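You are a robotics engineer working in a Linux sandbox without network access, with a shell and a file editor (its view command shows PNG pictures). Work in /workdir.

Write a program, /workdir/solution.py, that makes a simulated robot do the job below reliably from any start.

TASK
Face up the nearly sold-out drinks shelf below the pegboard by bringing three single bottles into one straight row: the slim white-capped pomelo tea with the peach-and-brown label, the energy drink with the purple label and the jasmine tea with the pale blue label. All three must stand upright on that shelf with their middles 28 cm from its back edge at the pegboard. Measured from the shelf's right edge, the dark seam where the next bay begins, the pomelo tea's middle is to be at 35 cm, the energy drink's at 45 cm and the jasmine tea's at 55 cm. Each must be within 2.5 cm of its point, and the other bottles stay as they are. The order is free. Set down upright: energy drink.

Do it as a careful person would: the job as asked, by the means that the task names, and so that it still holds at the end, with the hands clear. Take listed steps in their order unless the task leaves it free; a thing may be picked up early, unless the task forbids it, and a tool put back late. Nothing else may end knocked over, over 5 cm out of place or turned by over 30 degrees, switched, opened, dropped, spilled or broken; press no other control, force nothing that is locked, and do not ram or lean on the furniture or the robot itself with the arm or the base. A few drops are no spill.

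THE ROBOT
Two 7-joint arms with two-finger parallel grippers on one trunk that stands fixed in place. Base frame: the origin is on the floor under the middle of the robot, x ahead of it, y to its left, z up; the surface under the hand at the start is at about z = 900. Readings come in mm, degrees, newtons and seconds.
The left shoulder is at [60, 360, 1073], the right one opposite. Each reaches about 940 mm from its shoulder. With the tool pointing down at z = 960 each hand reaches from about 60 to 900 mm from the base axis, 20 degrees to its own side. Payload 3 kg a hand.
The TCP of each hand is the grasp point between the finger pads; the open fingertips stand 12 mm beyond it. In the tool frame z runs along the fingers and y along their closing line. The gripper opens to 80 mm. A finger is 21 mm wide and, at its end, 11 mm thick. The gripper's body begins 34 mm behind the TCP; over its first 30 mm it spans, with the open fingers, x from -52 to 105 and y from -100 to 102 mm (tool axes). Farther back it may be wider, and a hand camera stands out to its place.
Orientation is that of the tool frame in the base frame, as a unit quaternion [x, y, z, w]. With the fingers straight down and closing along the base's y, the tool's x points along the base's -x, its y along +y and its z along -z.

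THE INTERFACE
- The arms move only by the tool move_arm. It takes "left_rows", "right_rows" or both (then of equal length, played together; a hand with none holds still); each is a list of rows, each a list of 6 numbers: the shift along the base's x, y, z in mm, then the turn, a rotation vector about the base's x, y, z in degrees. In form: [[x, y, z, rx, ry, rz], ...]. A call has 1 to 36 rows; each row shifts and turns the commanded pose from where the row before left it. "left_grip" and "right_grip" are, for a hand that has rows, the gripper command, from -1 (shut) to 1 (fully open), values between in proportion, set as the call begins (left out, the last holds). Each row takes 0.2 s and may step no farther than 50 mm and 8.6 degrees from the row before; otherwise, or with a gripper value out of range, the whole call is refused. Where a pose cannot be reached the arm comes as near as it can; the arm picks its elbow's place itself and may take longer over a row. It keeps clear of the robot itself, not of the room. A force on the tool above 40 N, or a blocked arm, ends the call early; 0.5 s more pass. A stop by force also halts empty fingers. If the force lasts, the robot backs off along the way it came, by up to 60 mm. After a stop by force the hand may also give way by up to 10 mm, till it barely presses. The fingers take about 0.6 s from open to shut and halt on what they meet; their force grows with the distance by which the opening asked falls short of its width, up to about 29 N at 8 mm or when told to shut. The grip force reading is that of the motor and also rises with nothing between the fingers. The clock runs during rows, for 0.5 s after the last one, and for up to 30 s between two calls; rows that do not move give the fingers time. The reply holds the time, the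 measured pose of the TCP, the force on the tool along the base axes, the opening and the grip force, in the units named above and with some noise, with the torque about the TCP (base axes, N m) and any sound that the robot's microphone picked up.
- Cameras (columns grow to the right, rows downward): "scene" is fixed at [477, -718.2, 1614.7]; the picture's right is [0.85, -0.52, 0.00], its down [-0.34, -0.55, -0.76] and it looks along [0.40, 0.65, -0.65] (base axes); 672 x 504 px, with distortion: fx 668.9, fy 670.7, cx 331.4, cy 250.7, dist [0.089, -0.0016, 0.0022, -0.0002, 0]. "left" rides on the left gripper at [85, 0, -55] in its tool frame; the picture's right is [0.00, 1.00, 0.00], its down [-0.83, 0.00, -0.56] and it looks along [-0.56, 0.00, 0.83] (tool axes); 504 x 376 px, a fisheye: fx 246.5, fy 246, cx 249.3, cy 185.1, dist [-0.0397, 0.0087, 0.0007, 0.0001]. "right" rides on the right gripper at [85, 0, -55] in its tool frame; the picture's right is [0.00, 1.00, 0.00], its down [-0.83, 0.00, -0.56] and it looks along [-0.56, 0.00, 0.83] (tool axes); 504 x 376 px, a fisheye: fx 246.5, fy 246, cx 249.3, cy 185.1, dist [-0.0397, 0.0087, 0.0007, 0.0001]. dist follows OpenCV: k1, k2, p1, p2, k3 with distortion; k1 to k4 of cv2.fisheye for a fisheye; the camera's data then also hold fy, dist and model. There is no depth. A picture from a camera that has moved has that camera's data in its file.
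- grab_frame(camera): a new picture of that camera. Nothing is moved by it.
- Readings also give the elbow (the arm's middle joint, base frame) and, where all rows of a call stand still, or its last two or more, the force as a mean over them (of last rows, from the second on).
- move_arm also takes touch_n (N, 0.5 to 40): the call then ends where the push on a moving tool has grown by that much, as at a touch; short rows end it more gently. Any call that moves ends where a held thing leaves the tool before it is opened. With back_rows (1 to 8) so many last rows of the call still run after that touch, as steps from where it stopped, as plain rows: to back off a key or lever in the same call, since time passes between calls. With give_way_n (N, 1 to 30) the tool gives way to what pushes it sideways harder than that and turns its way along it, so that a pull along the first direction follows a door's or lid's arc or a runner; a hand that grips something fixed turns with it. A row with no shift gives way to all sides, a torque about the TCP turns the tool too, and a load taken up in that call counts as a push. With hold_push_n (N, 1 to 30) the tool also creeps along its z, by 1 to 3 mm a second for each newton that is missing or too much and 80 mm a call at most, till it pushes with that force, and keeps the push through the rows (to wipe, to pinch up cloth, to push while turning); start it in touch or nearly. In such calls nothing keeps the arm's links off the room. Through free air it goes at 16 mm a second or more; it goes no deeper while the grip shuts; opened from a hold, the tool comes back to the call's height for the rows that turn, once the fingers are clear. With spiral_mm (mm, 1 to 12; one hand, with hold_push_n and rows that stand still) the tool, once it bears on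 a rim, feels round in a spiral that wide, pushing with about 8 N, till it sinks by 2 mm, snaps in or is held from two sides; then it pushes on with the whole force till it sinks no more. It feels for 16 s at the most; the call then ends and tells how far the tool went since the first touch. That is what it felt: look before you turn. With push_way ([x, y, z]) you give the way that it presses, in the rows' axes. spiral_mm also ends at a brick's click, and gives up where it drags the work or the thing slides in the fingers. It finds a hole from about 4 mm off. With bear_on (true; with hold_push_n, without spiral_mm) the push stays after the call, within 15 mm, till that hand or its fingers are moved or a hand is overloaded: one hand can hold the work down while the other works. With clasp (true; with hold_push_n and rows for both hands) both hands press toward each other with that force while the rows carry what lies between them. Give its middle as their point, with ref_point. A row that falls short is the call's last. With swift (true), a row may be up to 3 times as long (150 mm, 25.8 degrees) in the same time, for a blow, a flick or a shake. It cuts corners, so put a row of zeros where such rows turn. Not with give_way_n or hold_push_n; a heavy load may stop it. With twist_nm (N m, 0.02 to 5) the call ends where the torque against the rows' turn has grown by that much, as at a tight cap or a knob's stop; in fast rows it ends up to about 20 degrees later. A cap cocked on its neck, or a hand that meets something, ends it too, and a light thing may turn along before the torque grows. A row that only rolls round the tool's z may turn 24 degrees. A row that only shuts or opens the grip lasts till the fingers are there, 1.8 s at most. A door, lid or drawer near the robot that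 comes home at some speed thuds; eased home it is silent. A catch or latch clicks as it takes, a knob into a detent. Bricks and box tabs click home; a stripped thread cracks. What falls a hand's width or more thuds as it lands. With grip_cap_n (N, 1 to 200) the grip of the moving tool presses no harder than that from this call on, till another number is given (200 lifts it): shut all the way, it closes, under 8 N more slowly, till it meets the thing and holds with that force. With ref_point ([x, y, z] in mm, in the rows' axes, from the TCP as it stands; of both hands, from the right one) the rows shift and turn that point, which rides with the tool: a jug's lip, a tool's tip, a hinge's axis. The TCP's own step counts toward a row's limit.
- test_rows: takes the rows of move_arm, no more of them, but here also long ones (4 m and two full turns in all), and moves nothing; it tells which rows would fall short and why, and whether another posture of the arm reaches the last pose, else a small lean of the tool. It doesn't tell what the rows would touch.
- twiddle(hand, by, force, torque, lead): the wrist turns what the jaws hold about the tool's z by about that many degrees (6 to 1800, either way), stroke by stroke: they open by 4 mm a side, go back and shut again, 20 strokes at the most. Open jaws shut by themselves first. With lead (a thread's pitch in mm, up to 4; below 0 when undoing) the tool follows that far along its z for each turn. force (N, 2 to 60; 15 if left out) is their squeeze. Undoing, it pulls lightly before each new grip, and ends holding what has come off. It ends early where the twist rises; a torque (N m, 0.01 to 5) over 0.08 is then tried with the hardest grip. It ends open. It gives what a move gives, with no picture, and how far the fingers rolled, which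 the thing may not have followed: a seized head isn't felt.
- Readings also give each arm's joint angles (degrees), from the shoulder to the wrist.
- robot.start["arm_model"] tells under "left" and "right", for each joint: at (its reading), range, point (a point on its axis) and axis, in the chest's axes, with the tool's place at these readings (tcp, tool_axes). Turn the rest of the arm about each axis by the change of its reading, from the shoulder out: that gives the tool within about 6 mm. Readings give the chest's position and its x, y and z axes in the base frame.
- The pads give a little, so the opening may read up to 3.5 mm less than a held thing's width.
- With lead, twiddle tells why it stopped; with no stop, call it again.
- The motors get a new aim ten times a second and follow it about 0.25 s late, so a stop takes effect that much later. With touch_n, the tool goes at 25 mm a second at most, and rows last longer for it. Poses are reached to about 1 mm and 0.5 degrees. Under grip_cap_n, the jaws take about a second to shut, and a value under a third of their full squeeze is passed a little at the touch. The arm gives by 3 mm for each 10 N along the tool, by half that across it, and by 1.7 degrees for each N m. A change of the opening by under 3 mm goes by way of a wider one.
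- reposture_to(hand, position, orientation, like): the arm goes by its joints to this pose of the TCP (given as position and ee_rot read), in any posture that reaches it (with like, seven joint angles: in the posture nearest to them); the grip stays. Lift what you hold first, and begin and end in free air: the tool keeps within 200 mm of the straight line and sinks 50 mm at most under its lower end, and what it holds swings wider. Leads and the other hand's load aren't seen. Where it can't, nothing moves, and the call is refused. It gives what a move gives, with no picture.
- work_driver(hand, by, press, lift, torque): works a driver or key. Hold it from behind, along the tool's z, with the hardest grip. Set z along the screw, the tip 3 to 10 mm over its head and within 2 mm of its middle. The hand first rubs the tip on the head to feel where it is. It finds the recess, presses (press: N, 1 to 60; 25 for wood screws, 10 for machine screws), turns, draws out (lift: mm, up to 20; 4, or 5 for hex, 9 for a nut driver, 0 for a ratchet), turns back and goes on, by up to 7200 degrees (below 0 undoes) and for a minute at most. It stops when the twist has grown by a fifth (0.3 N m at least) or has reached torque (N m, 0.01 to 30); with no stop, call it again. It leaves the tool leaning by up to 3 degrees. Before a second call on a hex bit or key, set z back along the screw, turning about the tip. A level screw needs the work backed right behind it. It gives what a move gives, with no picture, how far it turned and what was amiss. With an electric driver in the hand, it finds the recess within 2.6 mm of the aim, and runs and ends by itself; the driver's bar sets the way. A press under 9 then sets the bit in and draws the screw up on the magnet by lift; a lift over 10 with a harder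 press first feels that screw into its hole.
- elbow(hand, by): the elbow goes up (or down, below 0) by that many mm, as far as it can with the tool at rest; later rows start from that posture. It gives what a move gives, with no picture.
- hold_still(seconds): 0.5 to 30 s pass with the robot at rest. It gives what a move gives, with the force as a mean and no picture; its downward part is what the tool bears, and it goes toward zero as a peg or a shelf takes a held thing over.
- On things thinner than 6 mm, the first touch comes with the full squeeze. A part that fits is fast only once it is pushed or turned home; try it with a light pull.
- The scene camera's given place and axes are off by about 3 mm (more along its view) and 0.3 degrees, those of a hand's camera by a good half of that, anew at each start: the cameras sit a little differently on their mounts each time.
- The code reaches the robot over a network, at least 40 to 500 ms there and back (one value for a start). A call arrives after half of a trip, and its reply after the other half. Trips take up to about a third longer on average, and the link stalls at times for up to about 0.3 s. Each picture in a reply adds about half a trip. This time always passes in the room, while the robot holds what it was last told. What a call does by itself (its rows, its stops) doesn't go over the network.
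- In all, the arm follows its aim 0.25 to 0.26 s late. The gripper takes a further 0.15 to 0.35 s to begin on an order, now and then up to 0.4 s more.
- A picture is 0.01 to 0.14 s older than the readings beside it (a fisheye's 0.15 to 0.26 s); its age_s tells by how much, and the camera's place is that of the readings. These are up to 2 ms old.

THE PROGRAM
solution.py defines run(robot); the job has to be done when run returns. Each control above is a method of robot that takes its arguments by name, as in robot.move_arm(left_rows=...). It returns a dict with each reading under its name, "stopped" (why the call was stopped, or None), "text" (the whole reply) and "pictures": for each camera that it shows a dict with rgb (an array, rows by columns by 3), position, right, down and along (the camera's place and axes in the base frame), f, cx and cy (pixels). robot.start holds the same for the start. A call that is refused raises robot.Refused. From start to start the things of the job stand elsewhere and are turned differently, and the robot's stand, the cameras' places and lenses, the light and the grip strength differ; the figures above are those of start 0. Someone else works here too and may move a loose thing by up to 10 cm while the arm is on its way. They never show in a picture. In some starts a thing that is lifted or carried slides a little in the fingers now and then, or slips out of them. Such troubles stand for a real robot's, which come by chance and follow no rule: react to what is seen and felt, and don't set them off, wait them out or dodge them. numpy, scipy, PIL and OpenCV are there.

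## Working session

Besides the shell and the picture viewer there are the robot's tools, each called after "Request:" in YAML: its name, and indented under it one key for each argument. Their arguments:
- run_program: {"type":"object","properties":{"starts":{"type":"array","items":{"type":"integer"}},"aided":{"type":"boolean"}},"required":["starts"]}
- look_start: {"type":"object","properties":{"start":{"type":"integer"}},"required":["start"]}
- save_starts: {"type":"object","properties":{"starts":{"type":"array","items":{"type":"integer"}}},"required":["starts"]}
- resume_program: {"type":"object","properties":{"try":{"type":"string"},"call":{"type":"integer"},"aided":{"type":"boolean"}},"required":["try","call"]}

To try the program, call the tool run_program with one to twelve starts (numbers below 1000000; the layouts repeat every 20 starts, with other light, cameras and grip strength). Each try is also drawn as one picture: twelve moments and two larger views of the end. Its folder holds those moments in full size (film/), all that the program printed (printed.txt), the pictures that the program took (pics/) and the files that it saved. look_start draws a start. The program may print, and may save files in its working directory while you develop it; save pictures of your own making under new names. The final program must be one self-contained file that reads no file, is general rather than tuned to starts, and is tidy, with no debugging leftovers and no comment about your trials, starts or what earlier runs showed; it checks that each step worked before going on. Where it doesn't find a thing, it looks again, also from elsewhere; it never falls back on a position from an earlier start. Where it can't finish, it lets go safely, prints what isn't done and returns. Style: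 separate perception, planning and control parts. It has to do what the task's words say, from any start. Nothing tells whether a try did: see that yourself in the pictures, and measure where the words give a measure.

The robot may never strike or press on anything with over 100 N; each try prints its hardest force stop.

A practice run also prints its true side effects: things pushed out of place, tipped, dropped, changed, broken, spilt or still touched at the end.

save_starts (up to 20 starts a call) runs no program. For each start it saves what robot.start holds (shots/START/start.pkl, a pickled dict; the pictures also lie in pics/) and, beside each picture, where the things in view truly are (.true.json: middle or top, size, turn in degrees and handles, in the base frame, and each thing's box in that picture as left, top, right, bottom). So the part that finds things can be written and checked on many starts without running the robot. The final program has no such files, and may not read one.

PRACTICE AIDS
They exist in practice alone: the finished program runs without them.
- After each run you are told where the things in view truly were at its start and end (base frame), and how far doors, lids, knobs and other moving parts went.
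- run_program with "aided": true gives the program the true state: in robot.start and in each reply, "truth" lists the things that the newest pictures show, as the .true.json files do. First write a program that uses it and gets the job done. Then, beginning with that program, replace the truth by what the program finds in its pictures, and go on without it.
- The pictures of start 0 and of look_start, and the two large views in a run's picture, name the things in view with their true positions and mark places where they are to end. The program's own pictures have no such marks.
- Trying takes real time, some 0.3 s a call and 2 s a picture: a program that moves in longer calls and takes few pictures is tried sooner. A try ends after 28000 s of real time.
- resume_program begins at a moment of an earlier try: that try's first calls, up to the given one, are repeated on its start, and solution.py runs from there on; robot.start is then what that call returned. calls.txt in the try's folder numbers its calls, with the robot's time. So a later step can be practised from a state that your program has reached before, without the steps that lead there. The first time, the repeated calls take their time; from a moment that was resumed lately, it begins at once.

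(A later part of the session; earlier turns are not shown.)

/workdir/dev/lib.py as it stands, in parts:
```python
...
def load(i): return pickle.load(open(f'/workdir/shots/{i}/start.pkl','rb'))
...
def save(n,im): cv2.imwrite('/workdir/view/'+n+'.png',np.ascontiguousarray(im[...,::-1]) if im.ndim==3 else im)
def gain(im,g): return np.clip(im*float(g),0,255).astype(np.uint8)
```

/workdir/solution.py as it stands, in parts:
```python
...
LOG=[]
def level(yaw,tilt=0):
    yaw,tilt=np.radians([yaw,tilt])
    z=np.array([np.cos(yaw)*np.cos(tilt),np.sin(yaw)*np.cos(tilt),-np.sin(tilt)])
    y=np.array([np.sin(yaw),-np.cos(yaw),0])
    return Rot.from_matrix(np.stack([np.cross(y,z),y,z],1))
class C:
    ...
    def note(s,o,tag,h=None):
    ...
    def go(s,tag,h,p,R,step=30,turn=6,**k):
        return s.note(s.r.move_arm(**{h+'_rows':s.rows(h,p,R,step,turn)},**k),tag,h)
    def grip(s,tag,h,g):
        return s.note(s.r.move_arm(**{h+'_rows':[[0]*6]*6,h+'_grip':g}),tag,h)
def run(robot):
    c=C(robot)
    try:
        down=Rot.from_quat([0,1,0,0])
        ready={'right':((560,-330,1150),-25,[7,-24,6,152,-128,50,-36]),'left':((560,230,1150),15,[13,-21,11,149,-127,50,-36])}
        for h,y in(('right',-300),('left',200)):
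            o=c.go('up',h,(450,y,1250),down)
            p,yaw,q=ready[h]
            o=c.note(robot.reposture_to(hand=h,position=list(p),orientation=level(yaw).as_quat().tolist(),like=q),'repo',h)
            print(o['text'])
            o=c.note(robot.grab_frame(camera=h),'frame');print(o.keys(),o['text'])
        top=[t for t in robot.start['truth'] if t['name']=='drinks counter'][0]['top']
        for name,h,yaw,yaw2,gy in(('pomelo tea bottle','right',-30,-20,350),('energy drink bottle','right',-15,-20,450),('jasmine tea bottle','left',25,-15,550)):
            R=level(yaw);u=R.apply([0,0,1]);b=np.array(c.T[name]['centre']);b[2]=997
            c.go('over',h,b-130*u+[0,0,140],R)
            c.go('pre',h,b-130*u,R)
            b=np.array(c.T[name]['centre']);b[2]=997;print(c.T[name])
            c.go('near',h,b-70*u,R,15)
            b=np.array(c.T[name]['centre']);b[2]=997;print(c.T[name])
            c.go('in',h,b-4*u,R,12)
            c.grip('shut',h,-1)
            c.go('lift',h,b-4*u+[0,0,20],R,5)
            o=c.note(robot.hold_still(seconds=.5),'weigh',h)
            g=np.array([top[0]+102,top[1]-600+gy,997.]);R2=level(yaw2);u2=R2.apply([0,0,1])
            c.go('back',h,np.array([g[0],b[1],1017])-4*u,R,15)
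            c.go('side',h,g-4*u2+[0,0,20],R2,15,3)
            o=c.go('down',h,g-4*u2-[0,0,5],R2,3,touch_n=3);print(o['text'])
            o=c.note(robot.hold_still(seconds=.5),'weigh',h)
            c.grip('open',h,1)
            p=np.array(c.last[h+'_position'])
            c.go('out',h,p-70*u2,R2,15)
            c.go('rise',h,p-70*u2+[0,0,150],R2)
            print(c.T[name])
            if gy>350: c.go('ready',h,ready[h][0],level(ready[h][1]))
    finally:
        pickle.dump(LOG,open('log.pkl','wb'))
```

View /workdir/runs/004_start0/film.png

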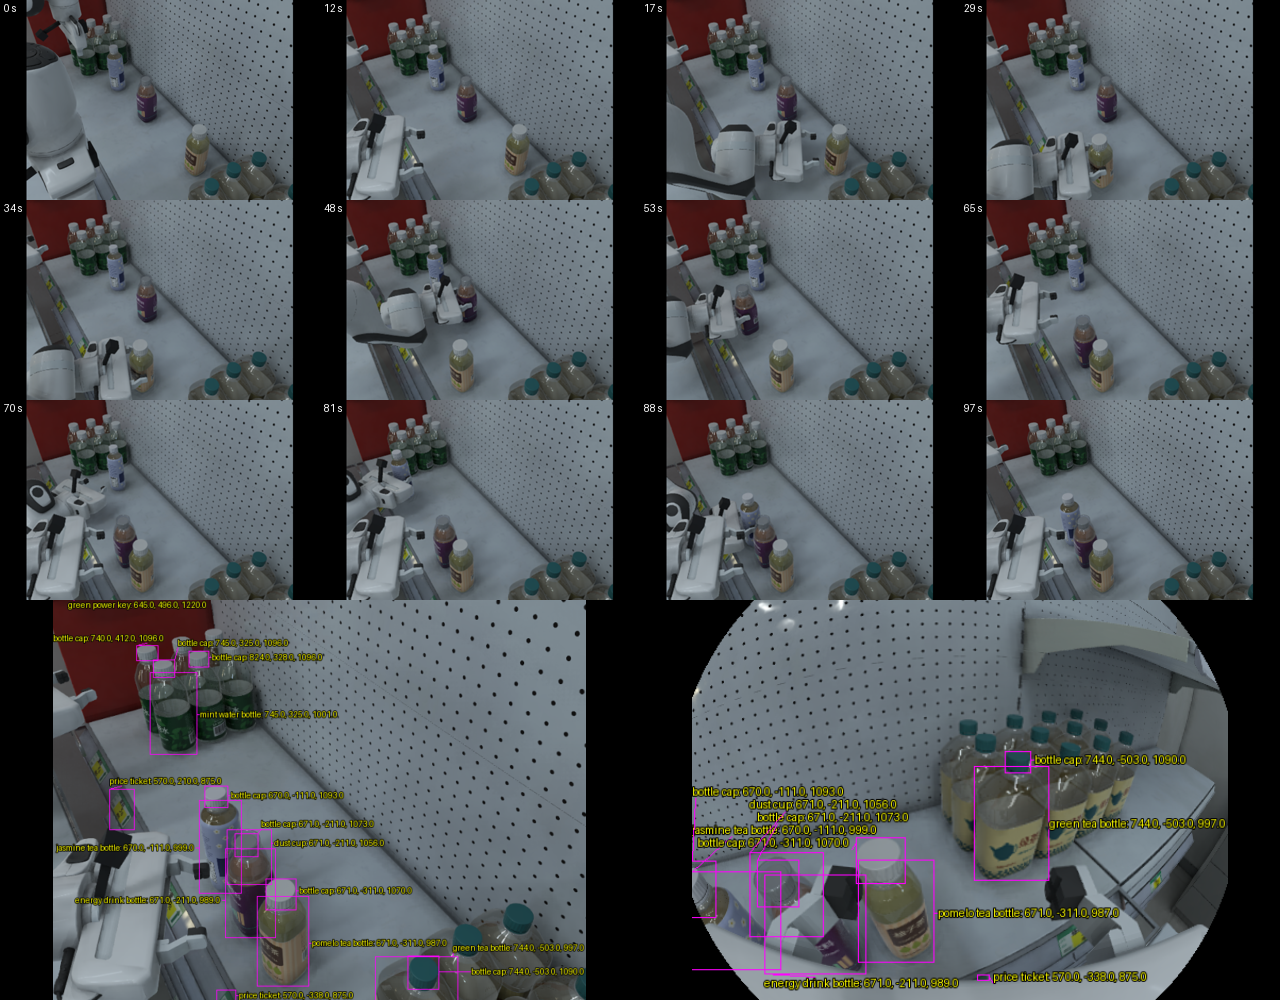

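```bash
cd /workdir/dev; cat > v2.py <<'E'
from lib import *
L=pickle.load(open('../runs/004_start0/log.pkl','rb'))
F=[o for t,o in L if t=='frame']
print(F[0]['taken'],{k:v for k,v in F[0]['pictures']['right'].items() if k!='rgb'})
a=[list(o['pictures'].values())[0] for o in F]
save('a',gain(np.hstack([cv2.resize(p['rgb'],None,fx=2,fy=2,interpolation=cv2.INTER_CUBIC) for p in a[::-1]]),1.4))
E
python3 v2.py; head -20 ../runs/004_start0/calls.txt | cut -c1-200
```

```text
 {'position': array([ 510.6, -307.7, 1234.8]), 'right': array([-0.4217, -0.9067,  0.0012]), 'down': array([-0.5121,  0.237 , -0.8256]), 'along': array([ 0.7483, -0.3487, -0.5643]), 'f': 246.5, 'cx': 249.3, 'cy': 185.1, 'fy': 246.0, 'dist': array([-0.0397,  0.0087,  0.0007,  0.0001]), 'model': 'fisheye', 'age_s': 0.224}
1 1.6 s move_arm
2 5.5 s reposture_to
3 5.6 s grab_frame
4 8.1 s move_arm
5 11.9 s reposture_to
6 12.0 s grab_frame
7 13.9 s move_arm
8 15.8 s move_arm
9 17.3 s move_arm
10 19.2 s move_arm
11 21.4 s move_arm
12 23.0 s move_arm
13 24.1 s hold_still
14 27.1 s move_arm
15 28.5 s move_arm
16 31.0 s move_arm
17 32.1 s hold_still
18 34.4 s move_arm
19 36.0 s move_arm
20 37.9 s move_arm
```

View /workdir/view/a.png

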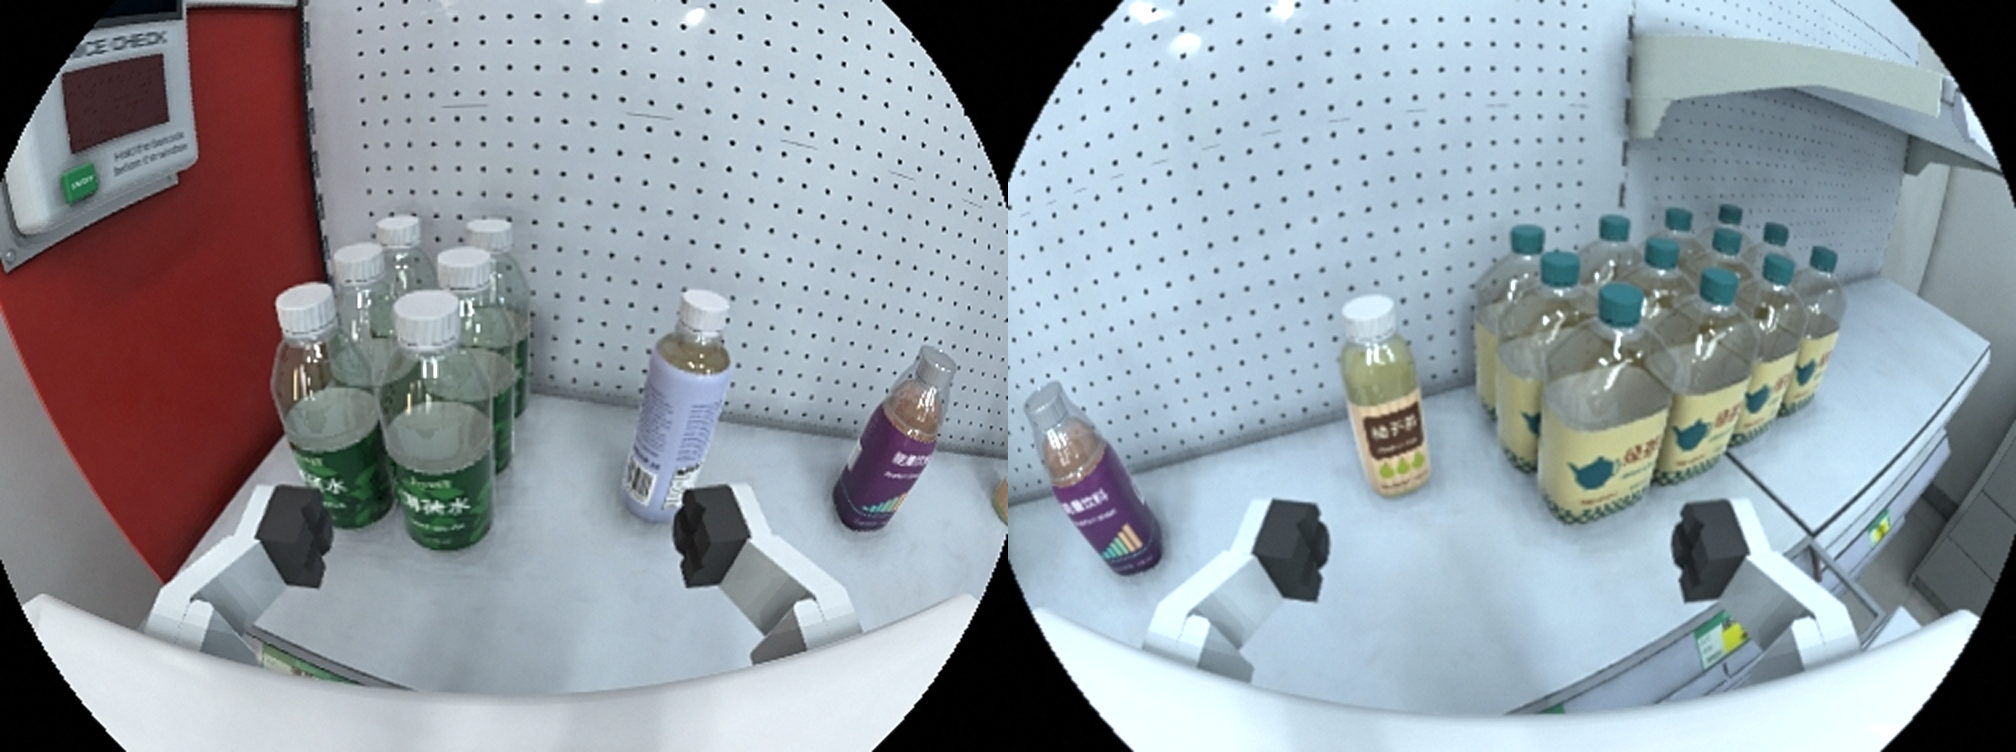

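```bash
cd /workdir; python3 - <<'E'
s=open('solution.py').read()
s=s[:s.index('def run(robot)')]+'''def run(robot):
    c=C(robot)
    def look(tag,*cams):
        for k in cams:
            o=c.note(robot.grab_frame(camera=k),'F '+tag)
            o['state']={a:b for a,b in c.last.items() if a not in('pictures','text','truth','arm_model')}
            o['T']=dict(c.T)
    def show(n): print('    truth',c.T[n]['centre'],c.T[n]['yaw'],c.T[n]['tilt'])
    try:
        down=Rot.from_quat([0,1,0,0])
        ready={'right':((540,-380,1190),-20,[0,-25,0,148,-105,25,-55]),'left':((540,250,1190),15,[10,-25,10,148,-105,25,-55])}
        for h,y in(('right',-320),('left',220)):
            o=c.go('up',h,(450,y,1250),down)
            p,yaw,q=ready[h]
            o=c.note(robot.reposture_to(hand=h,position=list(p),orientation=level(yaw,20).as_quat().tolist(),like=q),'repo',h)
            look('survey',h)
        c.go('s2','right',(540,-130,1190),level(0,20));look('survey2','right')
        top=[t for t in robot.start['truth'] if t['name']=='drinks counter'][0]['top']
        for name,h,yaw,yaw2,gy in(('pomelo tea bottle','right',-30,-20,350),('energy drink bottle','right',-15,-20,450),('jasmine tea bottle','left',35,-15,550)):
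            R=level(yaw);u=R.apply([0,0,1])
            def at(): b=np.array(c.T[name]['centre']);b[2]=997;show(name);return b
            for attempt in range(2):
                b=at()
                c.go('over',h,b-150*u+[0,0,140],R);look('over',h);b=at()
                c.go('pre',h,b-130*u,R);look('pre',h);b=at()
                c.go('near',h,b-70*u,R,15);look('near',h);b2=at()
                if np.linalg.norm(b2-b)>3: b=b2;c.go('near',h,b-70*u,R,15)
                c.go('in',h,b-5*u,R,12)
                c.grip('shut',h,-1);look('shut',h);show(name)
                g=np.array([top[0]+102,top[1]-600+gy,997.]);R2=level(yaw2);u2=R2.apply([0,0,1])
                lost=False
                for tag,p,r,st in(('lift',b-5*u+[0,0,20],R,5),('back',np.array([g[0],b[1],1017])-5*u,R,15),('side',g-5*u2+[0,0,20],R2,15)):
                    o=c.go(tag,h,p,r,st,3)
                    if o['stopped'] or o[h+'_finger_gap']<50 or o[h+'_wrist_force'][2]>-2.5:
                        print(o['text']);look('lost',h,'scene');show(name)
                        c.note(robot.hold_still(seconds=1),'weigh',h);look('lost2',h);show(name);lost=True;break
                    if tag!='back': look(tag,h);show(name)
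                if not lost:
                    o=c.go('down',h,g-5*u2-[0,0,5],R2,3,touch_n=3)
                c.grip('open',h,1)
                p=np.array(c.last[h+'_position']);r=Rot.from_quat(c.last[h+'_ee_rot']);u2=r.apply([0,0,1])
                c.go('out',h,p-80*u2,r,15);look('out',h);show(name)
                c.go('rise',h,p-80*u2+[0,0,150],r)
                if not lost or c.T[name]['tilt']>5: break
            if gy>350: c.go('ready',h,ready[h][0],level(ready[h][1],20))
        c.go('s3','right',(510,-200,1200),level(-5,20));look('final','right','left','scene')
    finally:
        pickle.dump(LOG,open('log.pkl','wb'))
'''
open('solution.py','w').write(s)
E
```

```text
(no output)
```

Request:
run_program:
  starts: [1,2,4,6,9,10,14,17]
  aided: true

```text
start 1: the program ran to its end; ended at 94 s after 71 calls; force stops 0; side effects: none; picture: runs/005_start1/film.png
truly, at the start (base frame, mm): pomelo tea bottle middle [837.0, -299.0, 987.0], turned -86.0 degrees; drinks counter top [568.0, -10.0, 900.0], turned -90.0 degrees; energy drink bottle middle [825.0, -22.0, 989.0], turned -85.0 degrees; jasmine tea bottle middle [764.0, 190.0, 999.0], turned 51.0 degrees; bottle cap middle [764.0, 190.0, 1093.0], turned 51.0 degrees; price ticket middle [570.0, 260.0, 875.0], turned -90.0 degrees; bottle cap middle [745.0, 375.0, 1096.0], turned -80.0 degrees; clear ticket flap middle [533.0, -5.0, 897.0], turned to -0.0 degrees (shut 0.0, open 105.0); bottle cap middle [744.0, -453.0, 1090.0], turned -93.0 degrees; price ticket middle [570.0, -23.0, 875.0], turned -90.0 degrees; mint water bottle middle [745.0, 375.0, 1001.0], turned -80.0 degrees; price ticket middle [570.0, -288.0, 875.0], turned -90.0 degrees; bottle cap middle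 [837.0, -299.0, 1070.0], turned -86.0 degrees; bottle cap middle [825.0, -22.0, 1073.0], turned -85.0 degrees; bottle cap middle [740.0, 462.0, 1096.0], turned -95.0 degrees; bottle cap middle [824.0, 378.0, 1096.0], turned -110.0 degrees
truly, at the end (base frame, mm): pomelo tea bottle middle [668.0, -259.0, 987.0], turned -76.0 degrees; drinks counter top [568.0, -10.0, 900.0], turned -90.0 degrees; energy drink bottle middle [673.0, -161.0, 989.0], turned -90.0 degrees; jasmine tea bottle middle [670.0, -62.0, 999.0], turned 1.0 degrees; bottle cap middle [673.0, -161.0, 1073.0], turned -90.0 degrees; bottle cap middle [668.0, -259.0, 1070.0], turned -76.0 degrees; dust cup middle [673.0, -161.0, 1056.0], turned -90.0 degrees; bottle cap middle [670.0, -62.0, 1093.0], turned 1.0 degrees; bottle cap middle [745.0, 375.0, 1096.0], turned -80.0 degrees; bottle cap middle [740.0, 462.0, 1096.0], turned -95.0 degrees; green power key middle [645.0, 546.0, 1220.0], slid to -0.0 (shut 0.0, open 4.0); mint water bottle middle [745.0, 375.0, 1001.0], turned -80.0 degrees; price ticket middle [570.0, 260.0, 875.0], turned -90.0 degrees; bottle cap middle [824.0, 378.0, 1096.0], turned -110.0 degrees; price ticket middle [570.0, -288.0, 875.0], turned -90.0 degrees; mint water bottle middle [740.0, 462.0, 1001.0], turned -95.0 degrees
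truly, parts that move: clear ticket flap turns from 0 (shut) to 105 (open) degrees: -0 at the start, -0 to -0 on the way, -0 at the end; green power key slides from 0 (shut) to 4 (open) mm: -0 at the start, -0 to -0 on the way, -0 at the end
, 296.1, 1365.2]
    truth [764.0, 190.0, 999.0] 51.0 0
pre t 67.3 None [] [657.1, 113.9, 999.0] [0.6, -0.4, 0.3] [-0.02, -0.01, 0.03] 79.9 0.0 [10.8, 29.0, 31.1, 117.5, -112.0, 91.2, -39.1] [264.4, 279.7, 1314.3]
    truth [764.0, 190.0, 999.0] 51.0 0
near t 69.0 None [] [707.6, 150.8, 996.4] [-0.2, -0.2, 0.1] [0.0, 0.01, -0.02] 79.9 0.1 [6.6, 31.6, 29.1, 113.2, -117.0, 86.5, -41.0] [278.9, 296.6, 1302.1]
    truth [764.0, 190.0, 999.0] 51.0 0
in t 70.9 None [] [758.8, 188.0, 997.6] [-1.0, 0.0, -0.3] [0.02, 0.05, -0.01] 79.9 0.0 [4.2, 34.6, 25.6, 107.1, -121.1, 80.8, -42.5] [299.6, 306.8, 1293.6]
shut t 73.0 None [] [758.9, 187.8, 997.6] [0.7, 0.2, -0.5] [0.07, 0.0, 0.03] 58.7 28.0 [4.3, 34.6, 25.6, 107.1, -121.1, 80.8, -42.6] [299.6, 306.8, 1293.6]
    truth [763.0, 191.0, 999.0] 51.0 0
lift t 74.5 None [] [760.9, 186.3, 1016.9] [-0.2, 0.2, -5.4] [-0.01, 0.03, 0.02] 58.7 27.9 [4.0, 32.7, 25.9, 106.9, -120.1, 79.6, -43.6] [292.7, 309.7, 1297.1]
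    truth [765.0, 190.0, 1018.0] 51.0 1
back t 76.6 None [] [665.7, 187.3, 1016.0] [0.2, -0.3, -4.8] [-0.01, 0.01, 0.02] 58.7 28.3 [3.6, 21.6, 30.0, 124.6, -114.8, 84.6, -37.6] [240.2, 306.8, 1340.4]
side t 80.5 None [] [664.4, -59.2, 1018.1] [-0.2, -0.1, -6.4] [0.06, 0.04, 0.02] 58.7 27.8 [8.5, 29.1, 33.2, 113.2, -153.0, 57.8, -31.9] [265.1, 283.0, 1318.3]
    truth [670.0, -61.0, 1020.0] 1.0 0
down t 83.1 stopped in row 9 (left hand): the force on the tool changed by as much as was asked; the commanded pose now lies on the row's line, as far along as the tool got [] [665.3, -59.8, 997.7] [0.5, -1.1, -4.0] [0.04, -0.02, 0.0] 58.7 27.5 [9.4, 31.5, 32.3, 112.9, -154.3, 59.7, -31.3] [274.1, 280.0, 1306.2]
open t 85.3 None [] [665.3, -59.9, 997.7] [-0.5, 0.1, 0.1] [0.02, -0.01, 0.0] 79.8 0.1 [9.5, 31.5, 32.3, 112.9, -154.3, 59.7, -31.3] [274.1, 280.0, 1306.2]
out t 87.0 None [] [589.1, -38.3, 998.4] [0.7, 0.1, -0.5] [0.04, 0.02, -0.03] 79.8 0.0 [9.7, 21.0, 34.4, 128.4, -150.3, 65.3, -26.2] [228.3, 284.3, 1343.8]
    truth [670.0, -62.0, 999.0] 1.0 0
rise t 88.7 None [] [586.5, -40.0, 1146.6] [0.8, -0.3, 0.3] [0.0, -0.07, -0.04] 79.8 0.0 [7.3, 3.1, 35.0, 124.3, -139.5, 45.1, -33.0] [135.9, 302.0, 1382.9]
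ready t 91.3 None [] [543.8, 250.5, 1191.1] [-0.1, -0.4, -0.3] [0.01, -0.02, 0.02] 79.8 0.1 [-7.5, -31.6, 18.0, 146.1, -94.0, 17.5, -68.6] [-36.0, 321.8, 1380.9]
s3 t 93.2 None [] [509.3, -201.6, 1199.1] [0.9, -0.3, 0.3] [0.02, -0.06, 0.02] 79.9 0.0 [11.5, -34.7, 6.5, 149.2, -95.0, 19.6, -73.2] [-50.3, -375.4, 1378.1]

start 2: the program ran to its end; ended at 113 s after 71 calls; force stops 0; side effects: none; picture: runs/005_start2/film.png
truly, at the start (base frame, mm): pomelo tea bottle middle [837.0, -299.0, 987.0], turned -86.0 degrees; drinks counter top [568.0, -10.0, 900.0], turned -90.0 degrees; energy drink bottle middle [825.0, -21.0, 989.0], turned -85.0 degrees; jasmine tea bottle middle [768.0, 220.0, 999.0], turned 90.0 degrees; bottle cap middle [768.0, 220.0, 1093.0], turned 90.0 degrees; bottle cap middle [825.0, -21.0, 1073.0], turned -85.0 degrees; dust cup middle [825.0, -21.0, 1056.0], turned -85.0 degrees; bottle cap middle [745.0, 375.0, 1096.0], turned -80.0 degrees; bottle cap middle [837.0, -299.0, 1070.0], turned -86.0 degrees; bottle cap middle [824.0, 378.0, 1096.0], turned -110.0 degrees; bottle cap middle [815.0, -447.0, 1090.0], turned -90.0 degrees; mint water bottle middle [745.0, 375.0, 1001.0], turned -80.0 degrees; clear ticket flap middle [533.0, -5.0, 897.0], turned to -0.0 degrees (shut 0.0, open 105.0); price ticket middle [570.0, 260.0, 875.0], turned -90.0 degrees; bottle cap middle [742.0, -552.0, 1090.0], turned -92.0 degrees; green tea bottle middle [744.0, -453.0, 997.0], turned -93.0 degrees
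truly, at the end (base frame, mm): pomelo tea bottle middle [672.0, -261.0, 987.0], turned -76.0 degrees; drinks counter top [568.0, -10.0, 900.0], turned -90.0 degrees; energy drink bottle middle [671.0, -162.0, 989.0], turned -90.0 degrees; jasmine tea bottle middle [673.0, -61.0, 999.0], turned 40.0 degrees; bottle cap middle [671.0, -162.0, 1073.0], turned -90.0 degrees; bottle cap middle [672.0, -261.0, 1070.0], turned -76.0 degrees; dust cup middle [671.0, -162.0, 1056.0], turned -90.0 degrees; bottle cap middle [673.0, -61.0, 1093.0], turned 40.0 degrees; bottle cap middle [745.0, 375.0, 1096.0], turned -80.0 degrees; bottle cap middle [740.0, 462.0, 1096.0], turned -95.0 degrees; green power key middle [645.0, 546.0, 1220.0], slid to -0.0 (shut 0.0, open 4.0); price ticket middle [570.0, 260.0, 875.0], turned -90.0 degrees; mint water bottle middle [745.0, 375.0, 1001.0], turned -80.0 degrees; bottle cap middle [824.0, 378.0, 1096.0], turned -110.0 degrees; price ticket middle [570.0, -288.0, 875.0], turned -90.0 degrees; mint water bottle middle [740.0, 462.0, 1001.0], turned -95.0 degrees
truly, parts that move: clear ticket flap turns from 0 (shut) to 105 (open) degrees: -0 at the start, -0 to -0 on the way, -0 at the end; green power key slides from 0 (shut) to 4 (open) mm: -0 at the start, -0 to -0 on the way, -0 at the end
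3]
    truth [768.0, 220.0, 999.0] 90.0 0
pre t 80.3 None [] [661.7, 145.5, 993.6] [-0.4, 0.1, 0.3] [0.01, 0.02, 0.01] 80.2 0.0 [8.1, 27.3, 30.2, 120.5, -113.6, 88.8, -37.5] [260.5, 290.2, 1319.3]
    truth [768.0, 220.0, 999.0] 90.0 0
near t 82.2 None [] [711.5, 178.6, 1000.4] [-0.1, -0.5, -0.2] [0.01, -0.02, -0.01] 80.2 0.0 [4.1, 29.5, 28.4, 115.5, -118.5, 84.4, -39.9] [275.3, 305.1, 1310.7]
    truth [768.0, 220.0, 999.0] 90.0 0
in t 85.3 None [] [762.5, 216.5, 996.2] [-0.2, 0.5, 0.3] [-0.02, -0.01, 0.03] 80.2 0.0 [1.9, 33.5, 24.8, 108.8, -122.9, 79.2, -40.6] [296.8, 318.8, 1294.7]
shut t 87.8 None [] [762.6, 216.4, 996.1] [0.9, -0.4, 0.2] [0.02, 0.02, -0.03] 60.5 24.1 [2.0, 33.5, 24.8, 108.8, -122.9, 79.2, -40.8] [296.3, 316.6, 1296.7]
    truth [768.0, 220.0, 999.0] 90.0 0
lift t 90.0 None [] [763.9, 217.0, 1016.1] [0.0, -0.4, -5.2] [-0.04, 0.03, 0.0] 60.5 24.3 [1.4, 31.2, 25.1, 108.9, -121.6, 77.4, -42.1] [287.3, 318.6, 1302.5]
    truth [769.0, 221.0, 1019.0] 90.0 1
back t 92.5 None [] [664.5, 217.3, 1016.9] [-0.1, 0.2, -5.7] [0.01, 0.04, -0.04] 60.5 23.7 [2.9, 18.5, 27.1, 127.6, -116.2, 81.1, -35.6] [230.6, 311.9, 1348.4]
side t 97.1 None [] [666.5, -59.1, 1016.9] [-0.5, -1.3, -5.3] [0.05, 0.04, 0.03] 60.5 23.8 [8.4, 29.3, 33.1, 112.9, -153.5, 57.1, -32.0] [265.6, 283.4, 1313.7]
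    truth [673.0, -61.0, 1019.0] 40.0 1
down t 100.3 stopped in row 9 (left hand): the force on the tool changed by as much as was asked; the commanded pose now lies on the row's line, as far along as the tool got [] [666.6, -60.2, 996.2] [0.3, -0.8, -4.2] [-0.02, -0.02, -0.02] 60.5 24.2 [9.4, 31.8, 32.2, 112.8, -155.0, 59.7, -31.1] [275.7, 279.6, 1307.6]
open t 102.6 None [] [666.6, -60.3, 996.2] [-0.2, 0.0, -0.2] [-0.02, -0.03, -0.01] 80.0 0.0 [9.4, 31.8, 32.2, 112.7, -155.0, 59.7, -31.1] [275.7, 279.6, 1307.6]
out t 104.6 None [] [587.9, -38.0, 996.6] [0.6, -0.6, 0.1] [-0.02, 0.02, 0.01] 80.0 0.1 [9.7, 21.2, 34.3, 128.7, -150.8, 65.6, -26.5] [224.1, 281.7, 1342.3]
    truth [673.0, -61.0, 999.0] 40.0 0
rise t 107.0 None [] [591.4, -41.4, 1148.1] [0.1, -1.3, -0.8] [-0.02, 0.0, 0.03] 80.0 0.1 [7.2, 3.8, 34.8, 123.4, -140.5, 45.0, -32.6] [139.5, 303.1, 1382.2]
ready t 109.8 None [] [538.8, 253.2, 1188.6] [0.2, 0.6, 0.1] [0.01, 0.01, 0.01] 80.0 0.0 [-7.0, -32.5, 17.6, 147.2, -93.2, 18.0, -69.5] [-38.2, 324.6, 1380.8]
s3 t 112.0 None [] [509.6, -198.2, 1200.5] [0.1, -0.5, 0.4] [-0.04, 0.01, -0.02] 79.8 0.0 [11.8, -34.4, 6.6, 148.8, -95.3, 19.7, -72.7] [-51.9, -373.1, 1379.4]

start 4: the program ran to its end; ended at 104 s after 71 calls; force stops 0; side effects: none; picture: runs/005_start4/film.png
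truly, at the start (base frame, mm): pomelo tea bottle middle [887.0, -249.0, 987.0], turned -86.0 degrees; drinks counter top [618.0, 40.0, 900.0], turned -90.0 degrees; energy drink bottle middle [875.0, 29.0, 989.0], turned -85.0 degrees; jasmine tea bottle middle [869.0, 290.0, 999.0], turned 142.0 degrees; bottle cap middle [869.0, 290.0, 1093.0], turned 142.0 degrees; bottle cap middle [795.0, 425.0, 1096.0], turned -80.0 degrees; mint water bottle middle [795.0, 425.0, 1001.0], turned -80.0 degrees; bottle cap middle [874.0, 428.0, 1096.0], turned -110.0 degrees; price ticket middle [620.0, 310.0, 875.0], turned -90.0 degrees; bottle cap middle [790.0, 512.0, 1096.0], turned -95.0 degrees; bottle cap middle [875.0, 29.0, 1073.0], turned -85.0 degrees; dust cup middle [875.0, 29.0, 1056.0], turned -85.0 degrees; clear ticket flap middle [583.0, 45.0, 897.0], turned to -0.0 degrees (shut 0.0, open 105.0); mint water bottle middle [874.0, 428.0, 1001.0], turned -110.0 degrees; mint water bottle middle [790.0, 512.0, 1001.0], turned -95.0 degrees; bottle cap middle [870.0, 515.0, 1096.0], turned -75.0 degrees
truly, at the end (base frame, mm): pomelo tea bottle middle [722.0, -210.0, 987.0], turned -76.0 degrees; drinks counter top [618.0, 40.0, 900.0], turned -90.0 degrees; energy drink bottle middle [722.0, -110.0, 989.0], turned -90.0 degrees; jasmine tea bottle middle [719.0, -10.0, 999.0], turned 92.0 degrees; bottle cap middle [722.0, -210.0, 1070.0], turned -76.0 degrees; bottle cap middle [722.0, -110.0, 1073.0], turned -90.0 degrees; dust cup middle [722.0, -110.0, 1056.0], turned -90.0 degrees; bottle cap middle [719.0, -10.0, 1093.0], turned 92.0 degrees; bottle cap middle [795.0, 425.0, 1096.0], turned -80.0 degrees; price ticket middle [620.0, 310.0, 875.0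], turned -90.0 degrees; price ticket middle [620.0, -238.0, 875.0], turned -90.0 degrees; clear ticket flap middle [583.0, 45.0, 897.0], turned to -0.0 degrees (shut 0.0, open 105.0); bottle cap middle [794.0, -403.0, 1090.0], turned -93.0 degrees; mint water bottle middle [795.0, 425.0, 1001.0], turned -80.0 degrees; bottle cap middle [790.0, 512.0, 1096.0], turned -95.0 degrees; green power key middle [695.0, 596.0, 1220.0], slid to -0.0 (shut 0.0, open 4.0)
truly, parts that move: clear ticket flap turns from 0 (shut) to 105 (open) degrees: -0 at the start, -0 to -0 on the way, -0 at the end; green power key slides from 0 (shut) to 4 (open) mm: -0 at the start, -0 to -0 on the way, -0 at the end
51.4] [226.7, 315.2, 1352.8]
    truth [869.0, 290.0, 999.0] 142.0 0
pre t 75.3 None [] [763.9, 214.7, 995.1] [-0.8, -0.3, 0.3] [-0.02, 0.0, -0.04] 80.0 0.1 [6.0, 32.9, 20.3, 108.2, -121.2, 77.2, -40.3] [292.3, 307.2, 1294.3]
    truth [869.0, 290.0, 999.0] 142.0 0
near t 76.9 None [] [810.2, 250.7, 997.5] [0.0, 0.0, -0.1] [-0.02, 0.0, 0.01] 80.0 0.0 [2.4, 36.9, 19.2, 100.8, -124.8, 72.2, -42.3] [313.4, 320.5, 1278.5]
    truth [869.0, 290.0, 999.0] 142.0 0
in t 78.9 None [] [865.6, 287.0, 997.9] [-0.8, 0.7, 1.0] [-0.01, 0.05, -0.02] 80.0 0.1 [0.8, 43.6, 16.6, 89.0, -127.4, 66.2, -44.6] [335.0, 332.7, 1247.0]
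shut t 81.1 None [] [865.5, 287.3, 997.5] [-0.3, 0.0, 0.0] [0.0, -0.04, 0.0] 59.1 35.8 [0.7, 43.6, 16.6, 89.1, -127.4, 66.2, -44.5] [335.0, 332.7, 1247.0]
    truth [869.0, 290.0, 999.0] 142.0 0
lift t 82.7 None [] [865.1, 287.8, 1017.6] [0.1, -0.3, -5.6] [0.0, 0.05, 0.01] 59.1 36.2 [0.4, 41.4, 16.7, 89.6, -126.2, 64.9, -46.1] [328.0, 335.3, 1258.1]
    truth [869.0, 291.0, 1019.0] 142.0 0
back t 85.4 None [] [716.3, 285.7, 1016.4] [1.4, 0.7, -5.2] [0.0, 0.03, 0.0] 59.1 35.9 [0.6, 20.5, 19.2, 123.0, -123.4, 73.2, -34.6] [244.0, 330.7, 1342.7]
side t 90.0 None [] [714.1, -7.0, 1016.9] [-0.4, -0.5, -5.7] [0.04, 0.02, -0.01] 59.1 36.1 [8.5, 29.2, 25.9, 109.7, -159.2, 51.9, -26.1] [266.7, 293.0, 1311.0]
    truth [719.0, -8.0, 1018.0] 92.0 0
down t 92.7 stopped in row 9 (left hand): the force on the tool changed by as much as was asked; the commanded pose now lies on the row's line, as far along as the tool got [] [714.6, -9.9, 997.6] [0.1, 0.1, -3.3] [0.01, 0.01, 0.03] 59.1 35.9 [7.6, 31.9, 27.1, 109.5, -160.3, 54.2, -26.4] [280.6, 291.7, 1303.0]
open t 94.9 None [] [714.5, -9.9, 997.6] [-0.3, 0.1, -0.5] [0.02, 0.0, 0.01] 80.0 0.0 [7.6, 32.0, 27.1, 109.4, -160.3, 54.2, -26.4] [283.1, 292.9, 1302.7]
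out t 96.7 None [] [637.8, 11.1, 997.6] [-0.6, 0.2, 0.7] [0.03, -0.03, 0.0] 80.0 0.0 [7.6, 21.1, 28.6, 126.2, -157.6, 60.5, -22.1] [232.9, 297.2, 1341.0]
    truth [719.0, -10.0, 999.0] 92.0 0
rise t 98.7 None [] [636.0, 10.4, 1147.3] [0.0, 0.6, -1.1] [0.0, -0.03, -0.01] 80.0 0.1 [5.8, 4.5, 28.8, 121.6, -148.7, 40.6, -27.1] [150.3, 310.2, 1381.8]
ready t 101.1 None [] [540.3, 251.1, 1189.4] [0.6, -0.4, -0.5] [0.0, -0.03, 0.03] 80.0 0.1 [-8.0, -32.4, 18.4, 146.8, -94.3, 17.1, -67.9] [-37.4, 317.5, 1380.3]
s3 t 103.1 None [] [508.9, -201.0, 1198.6] [0.0, 0.7, -0.1] [0.01, -0.01, 0.0] 79.6 0.1 [12.1, -34.6, 5.9, 149.1, -96.1, 19.5, -72.3] [-50.4, -375.2, 1380.2]

start 6: the program ran to its end; ended at 112 s after 71 calls; force stops 0; side effects: none; picture: runs/005_start6/film.png
truly, at the start (base frame, mm): pomelo tea bottle middle [887.0, -299.0, 987.0], turned -86.0 degrees; drinks counter top [618.0, -10.0, 900.0], turned -90.0 degrees; energy drink bottle middle [875.0, -22.0, 989.0], turned -85.0 degrees; jasmine tea bottle middle [821.0, 238.0, 999.0], turned 179.0 degrees; bottle cap middle [821.0, 238.0, 1093.0], turned 179.0 degrees; bottle cap middle [795.0, 375.0, 1096.0], turned -80.0 degrees; bottle cap middle [790.0, 462.0, 1096.0], turned -95.0 degrees; mint water bottle middle [795.0, 375.0, 1001.0], turned -80.0 degrees; bottle cap middle [874.0, 378.0, 1096.0], turned -110.0 degrees; price ticket middle [620.0, 260.0, 875.0], turned -90.0 degrees; mint water bottle middle [790.0, 462.0, 1001.0], turned -95.0 degrees; bottle cap middle [870.0, 465.0, 1096.0], turned -75.0 degrees; mint water bottle middle [874.0, 378.0, 1001.0], turned -110.0 degrees; price ticket middle [620.0, 430.0, 875.0], turned -90.0 degrees; bottle cap middle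 [954.0, 382.0, 1096.0], turned -60.0 degrees; bottle cap middle [875.0, -22.0, 1073.0], turned -85.0 degrees
truly, at the end (base frame, mm): pomelo tea bottle middle [722.0, -261.0, 987.0], turned -76.0 degrees; drinks counter top [618.0, -10.0, 900.0], turned -90.0 degrees; energy drink bottle middle [719.0, -160.0, 989.0], turned -90.0 degrees; jasmine tea bottle middle [721.0, -60.0, 999.0], turned 129.0 degrees; bottle cap middle [719.0, -160.0, 1073.0], turned -90.0 degrees; bottle cap middle [722.0, -261.0, 1070.0], turned -76.0 degrees; dust cup middle [719.0, -160.0, 1056.0], turned -90.0 degrees; bottle cap middle [721.0, -60.0, 1093.0], turned 129.0 degrees; bottle cap middle [795.0, 375.0, 1096.0], turned -80.0 degrees; price ticket middle [620.0, 260.0, 875.0], turned -90.0 degrees; green power key middle [695.0, 546.0, 1220.0], slid to -0.0 (shut 0.0, open 4.0); bottle cap middle [790.0, 462.0, 1096.0], turned -95.0 degrees; price ticket middle [620.0, -288.0, 875.0], turned -90.0 degrees; mint water bottle middle [795.0, 375.0, 1001.0], turned -80.0 degrees; clear ticket flap middle [583.0, -5.0, 897.0], turned to -0.0 degrees (shut 0.0, open 105.0); bottle cap middle [874.0, 378.0, 1096.0], turned -110.0 degrees
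truly, parts that move: green power key slides from 0 (shut) to 4 (open) mm: -0 at the start, -0 to -0 on the way, -0 at the end; clear ticket flap turns from 0 (shut) to 105 (open) degrees: -0 at the start, -0 to -0 on the way, -0 at the end
1358.3]
    truth [821.0, 238.0, 999.0] 179.0 0
pre t 80.9 None [] [712.1, 166.5, 998.3] [0.2, -0.3, -0.2] [0.0, -0.01, 0.0] 80.1 0.0 [7.7, 30.3, 25.9, 113.9, -117.0, 84.4, -39.9] [275.2, 292.8, 1309.6]
    truth [821.0, 238.0, 999.0] 179.0 0
near t 83.0 None [] [764.3, 195.9, 994.6] [-0.5, -0.7, 1.1] [0.02, -0.01, -0.03] 80.1 0.2 [4.5, 34.8, 24.2, 106.6, -121.4, 79.7, -41.7] [297.3, 305.3, 1288.5]
    truth [821.0, 238.0, 999.0] 179.0 0
in t 85.2 None [] [816.6, 235.6, 997.3] [-0.5, 0.8, -0.5] [0.03, 0.0, 0.01] 80.1 0.0 [2.2, 38.9, 21.2, 98.3, -124.8, 73.5, -43.7] [317.3, 323.4, 1269.9]
shut t 87.5 None [] [816.5, 235.5, 997.2] [0.7, -1.5, -0.2] [0.05, -0.01, -0.02] 60.4 21.4 [2.2, 38.9, 21.2, 98.3, -124.8, 73.4, -43.9] [317.3, 323.4, 1269.9]
    truth [821.0, 238.0, 999.0] 179.0 0
lift t 89.5 None [] [817.4, 234.9, 1015.9] [0.7, 0.0, -4.2] [0.01, 0.04, 0.05] 60.4 20.8 [2.0, 37.1, 21.3, 98.4, -123.8, 72.4, -45.2] [307.9, 321.1, 1280.9]
    truth [822.0, 238.0, 1017.0] 179.0 0
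back t 92.0 None [] [716.0, 234.8, 1017.8] [-0.1, 0.5, -5.3] [0.05, 0.01, 0.02] 60.4 20.7 [1.7, 23.6, 24.2, 119.8, -120.3, 78.2, -37.4] [256.9, 319.8, 1332.8]
side t 96.7 None [] [716.5, -60.9, 1016.8] [-1.0, -0.4, -3.5] [0.0, 0.07, 0.02] 60.4 21.0 [9.1, 35.4, 30.7, 102.7, -155.7, 52.9, -33.8] [291.0, 281.2, 1289.6]
    truth [722.0, -62.0, 1018.0] 129.0 0
down t 99.7 stopped in row 9 (left hand): the force on the tool changed by as much as was asked; the commanded pose now lies on the row's line, as far along as the tool got [] [715.7, -57.5, 997.4] [0.5, -0.8, -4.2] [-0.03, -0.02, 0.04] 60.4 21.2 [9.5, 36.9, 30.0, 103.3, -157.1, 54.6, -32.5] [295.7, 281.2, 1281.6]
open t 102.0 None [] [715.4, -58.8, 997.1] [0.0, 0.4, -0.2] [-0.02, 0.0, 0.01] 79.8 0.0 [9.6, 37.1, 30.0, 103.4, -157.4, 55.2, -32.1] [295.6, 279.1, 1282.0]
out t 104.0 None [] [638.7, -37.3, 997.6] [0.8, 0.1, 0.2] [-0.01, 0.02, -0.01] 79.8 0.0 [9.3, 26.1, 31.5, 120.6, -154.3, 61.9, -27.5] [254.5, 284.6, 1323.2]
    truth [721.0, -60.0, 999.0] 129.0 0
rise t 106.0 None [] [639.0, -38.0, 1146.8] [0.8, -0.2, -0.7] [0.0, -0.01, -0.03] 79.8 0.1 [6.8, 10.3, 32.4, 116.2, -143.9, 43.1, -33.7] [177.5, 299.0, 1371.4]
ready t 109.0 None [] [540.1, 249.1, 1190.4] [0.7, -0.1, -0.7] [-0.01, 0.02, -0.01] 79.8 0.0 [-7.1, -32.3, 18.0, 146.8, -93.0, 17.8, -69.2] [-38.9, 321.6, 1383.0]
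s3 t 111.1 None [] [511.0, -197.5, 1196.9] [0.1, 0.2, 0.2] [0.03, 0.0, 0.03] 80.1 0.1 [11.0, -33.9, 7.3, 148.7, -95.9, 19.2, -72.0] [-49.0, -370.9, 1382.5]

start 9: the program ran to its end; ended at 111 s after 71 calls; force stops 0; side effects: none; picture: runs/005_start9/film.png
truly, at the start (base frame, mm): pomelo tea bottle middle [887.0, -349.0, 987.0], turned -86.0 degrees; drinks counter top [618.0, -60.0, 900.0], turned -90.0 degrees; energy drink bottle middle [875.0, -71.0, 989.0], turned -85.0 degrees; jasmine tea bottle middle [812.0, 201.0, 999.0], turned -115.0 degrees; bottle cap middle [812.0, 201.0, 1093.0], turned -114.0 degrees; bottle cap middle [795.0, 325.0, 1096.0], turned -80.0 degrees; price ticket middle [620.0, 210.0, 875.0], turned -90.0 degrees; bottle cap middle [790.0, 412.0, 1096.0], turned -95.0 degrees; green power key middle [695.0, 496.0, 1220.0], slid to -0.0 (shut 0.0, open 4.0); clear ticket flap middle [583.0, -55.0, 897.0], turned to -0.0 degrees (shut 0.0, open 105.0); mint water bottle middle [795.0, 325.0, 1001.0], turned -80.0 degrees; bottle cap middle [874.0, 328.0, 1096.0], turned -110.0 degrees; bottle cap middle [875.0, -71.0, 1073.0], turned -85.0 degrees; price ticket middle [620.0, -73.0, 875.0], turned -90.0 degrees; dust cup middle [875.0, -71.0, 1056.0], turned -85.0 degrees; price ticket middle [620.0, 380.0, 875.0], turned -90.0 degrees
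truly, at the end (base frame, mm): pomelo tea bottle middle [722.0, -308.0, 987.0], turned -76.0 degrees; drinks counter top [618.0, -60.0, 900.0], turned -90.0 degrees; energy drink bottle middle [721.0, -211.0, 989.0], turned -90.0 degrees; jasmine tea bottle middle [718.0, -111.0, 999.0], turned -164.0 degrees; bottle cap middle [721.0, -211.0, 1073.0], turned -90.0 degrees; bottle cap middle [718.0, -111.0, 1093.0], turned -164.0 degrees; dust cup middle [721.0, -211.0, 1056.0], turned -90.0 degrees; bottle cap middle [722.0, -309.0, 1070.0], turned -76.0 degrees; bottle cap middle [795.0, 325.0, 1096.0], turned -80.0 degrees; green power key middle [695.0, 496.0, 1220.0], slid to -0.0 (shut 0.0, open 4.0); bottle cap middle [790.0, 412.0, 1096.0], turned -95.0 degrees; price ticket middle [620.0, 210.0, 875.0], turned -90.0 degrees; mint water bottle middle [795.0, 325.0, 1001.0], turned -80.0 degrees; clear ticket flap middle [583.0, -55.0, 897.0], turned to -0.0 degrees (shut 0.0, open 105.0); price ticket middle [620.0, 380.0, 875.0], turned -90.0 degrees; bottle cap middle [874.0, 328.0, 1096.0], turned -110.0 degrees
truly, parts that move: green power key slides from 0 (shut) to 4 (open) mm: -0 at the start, -0 to -0 on the way, -0 at the end; clear ticket flap turns from 0 (shut) to 105 (open) degrees: -0 at the start, -0 to -0 on the way, -0 at the end
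ruth [812.0, 201.0, 999.0] -115.0 0
pre t 79.5 None [] [701.7, 125.4, 995.2] [0.6, -1.1, 0.0] [-0.06, 0.04, 0.0] 79.9 0.1 [9.4, 33.3, 29.3, 111.2, -115.6, 88.8, -41.4] [279.8, 283.4, 1299.5]
    truth [812.0, 201.0, 999.0] -115.0 0
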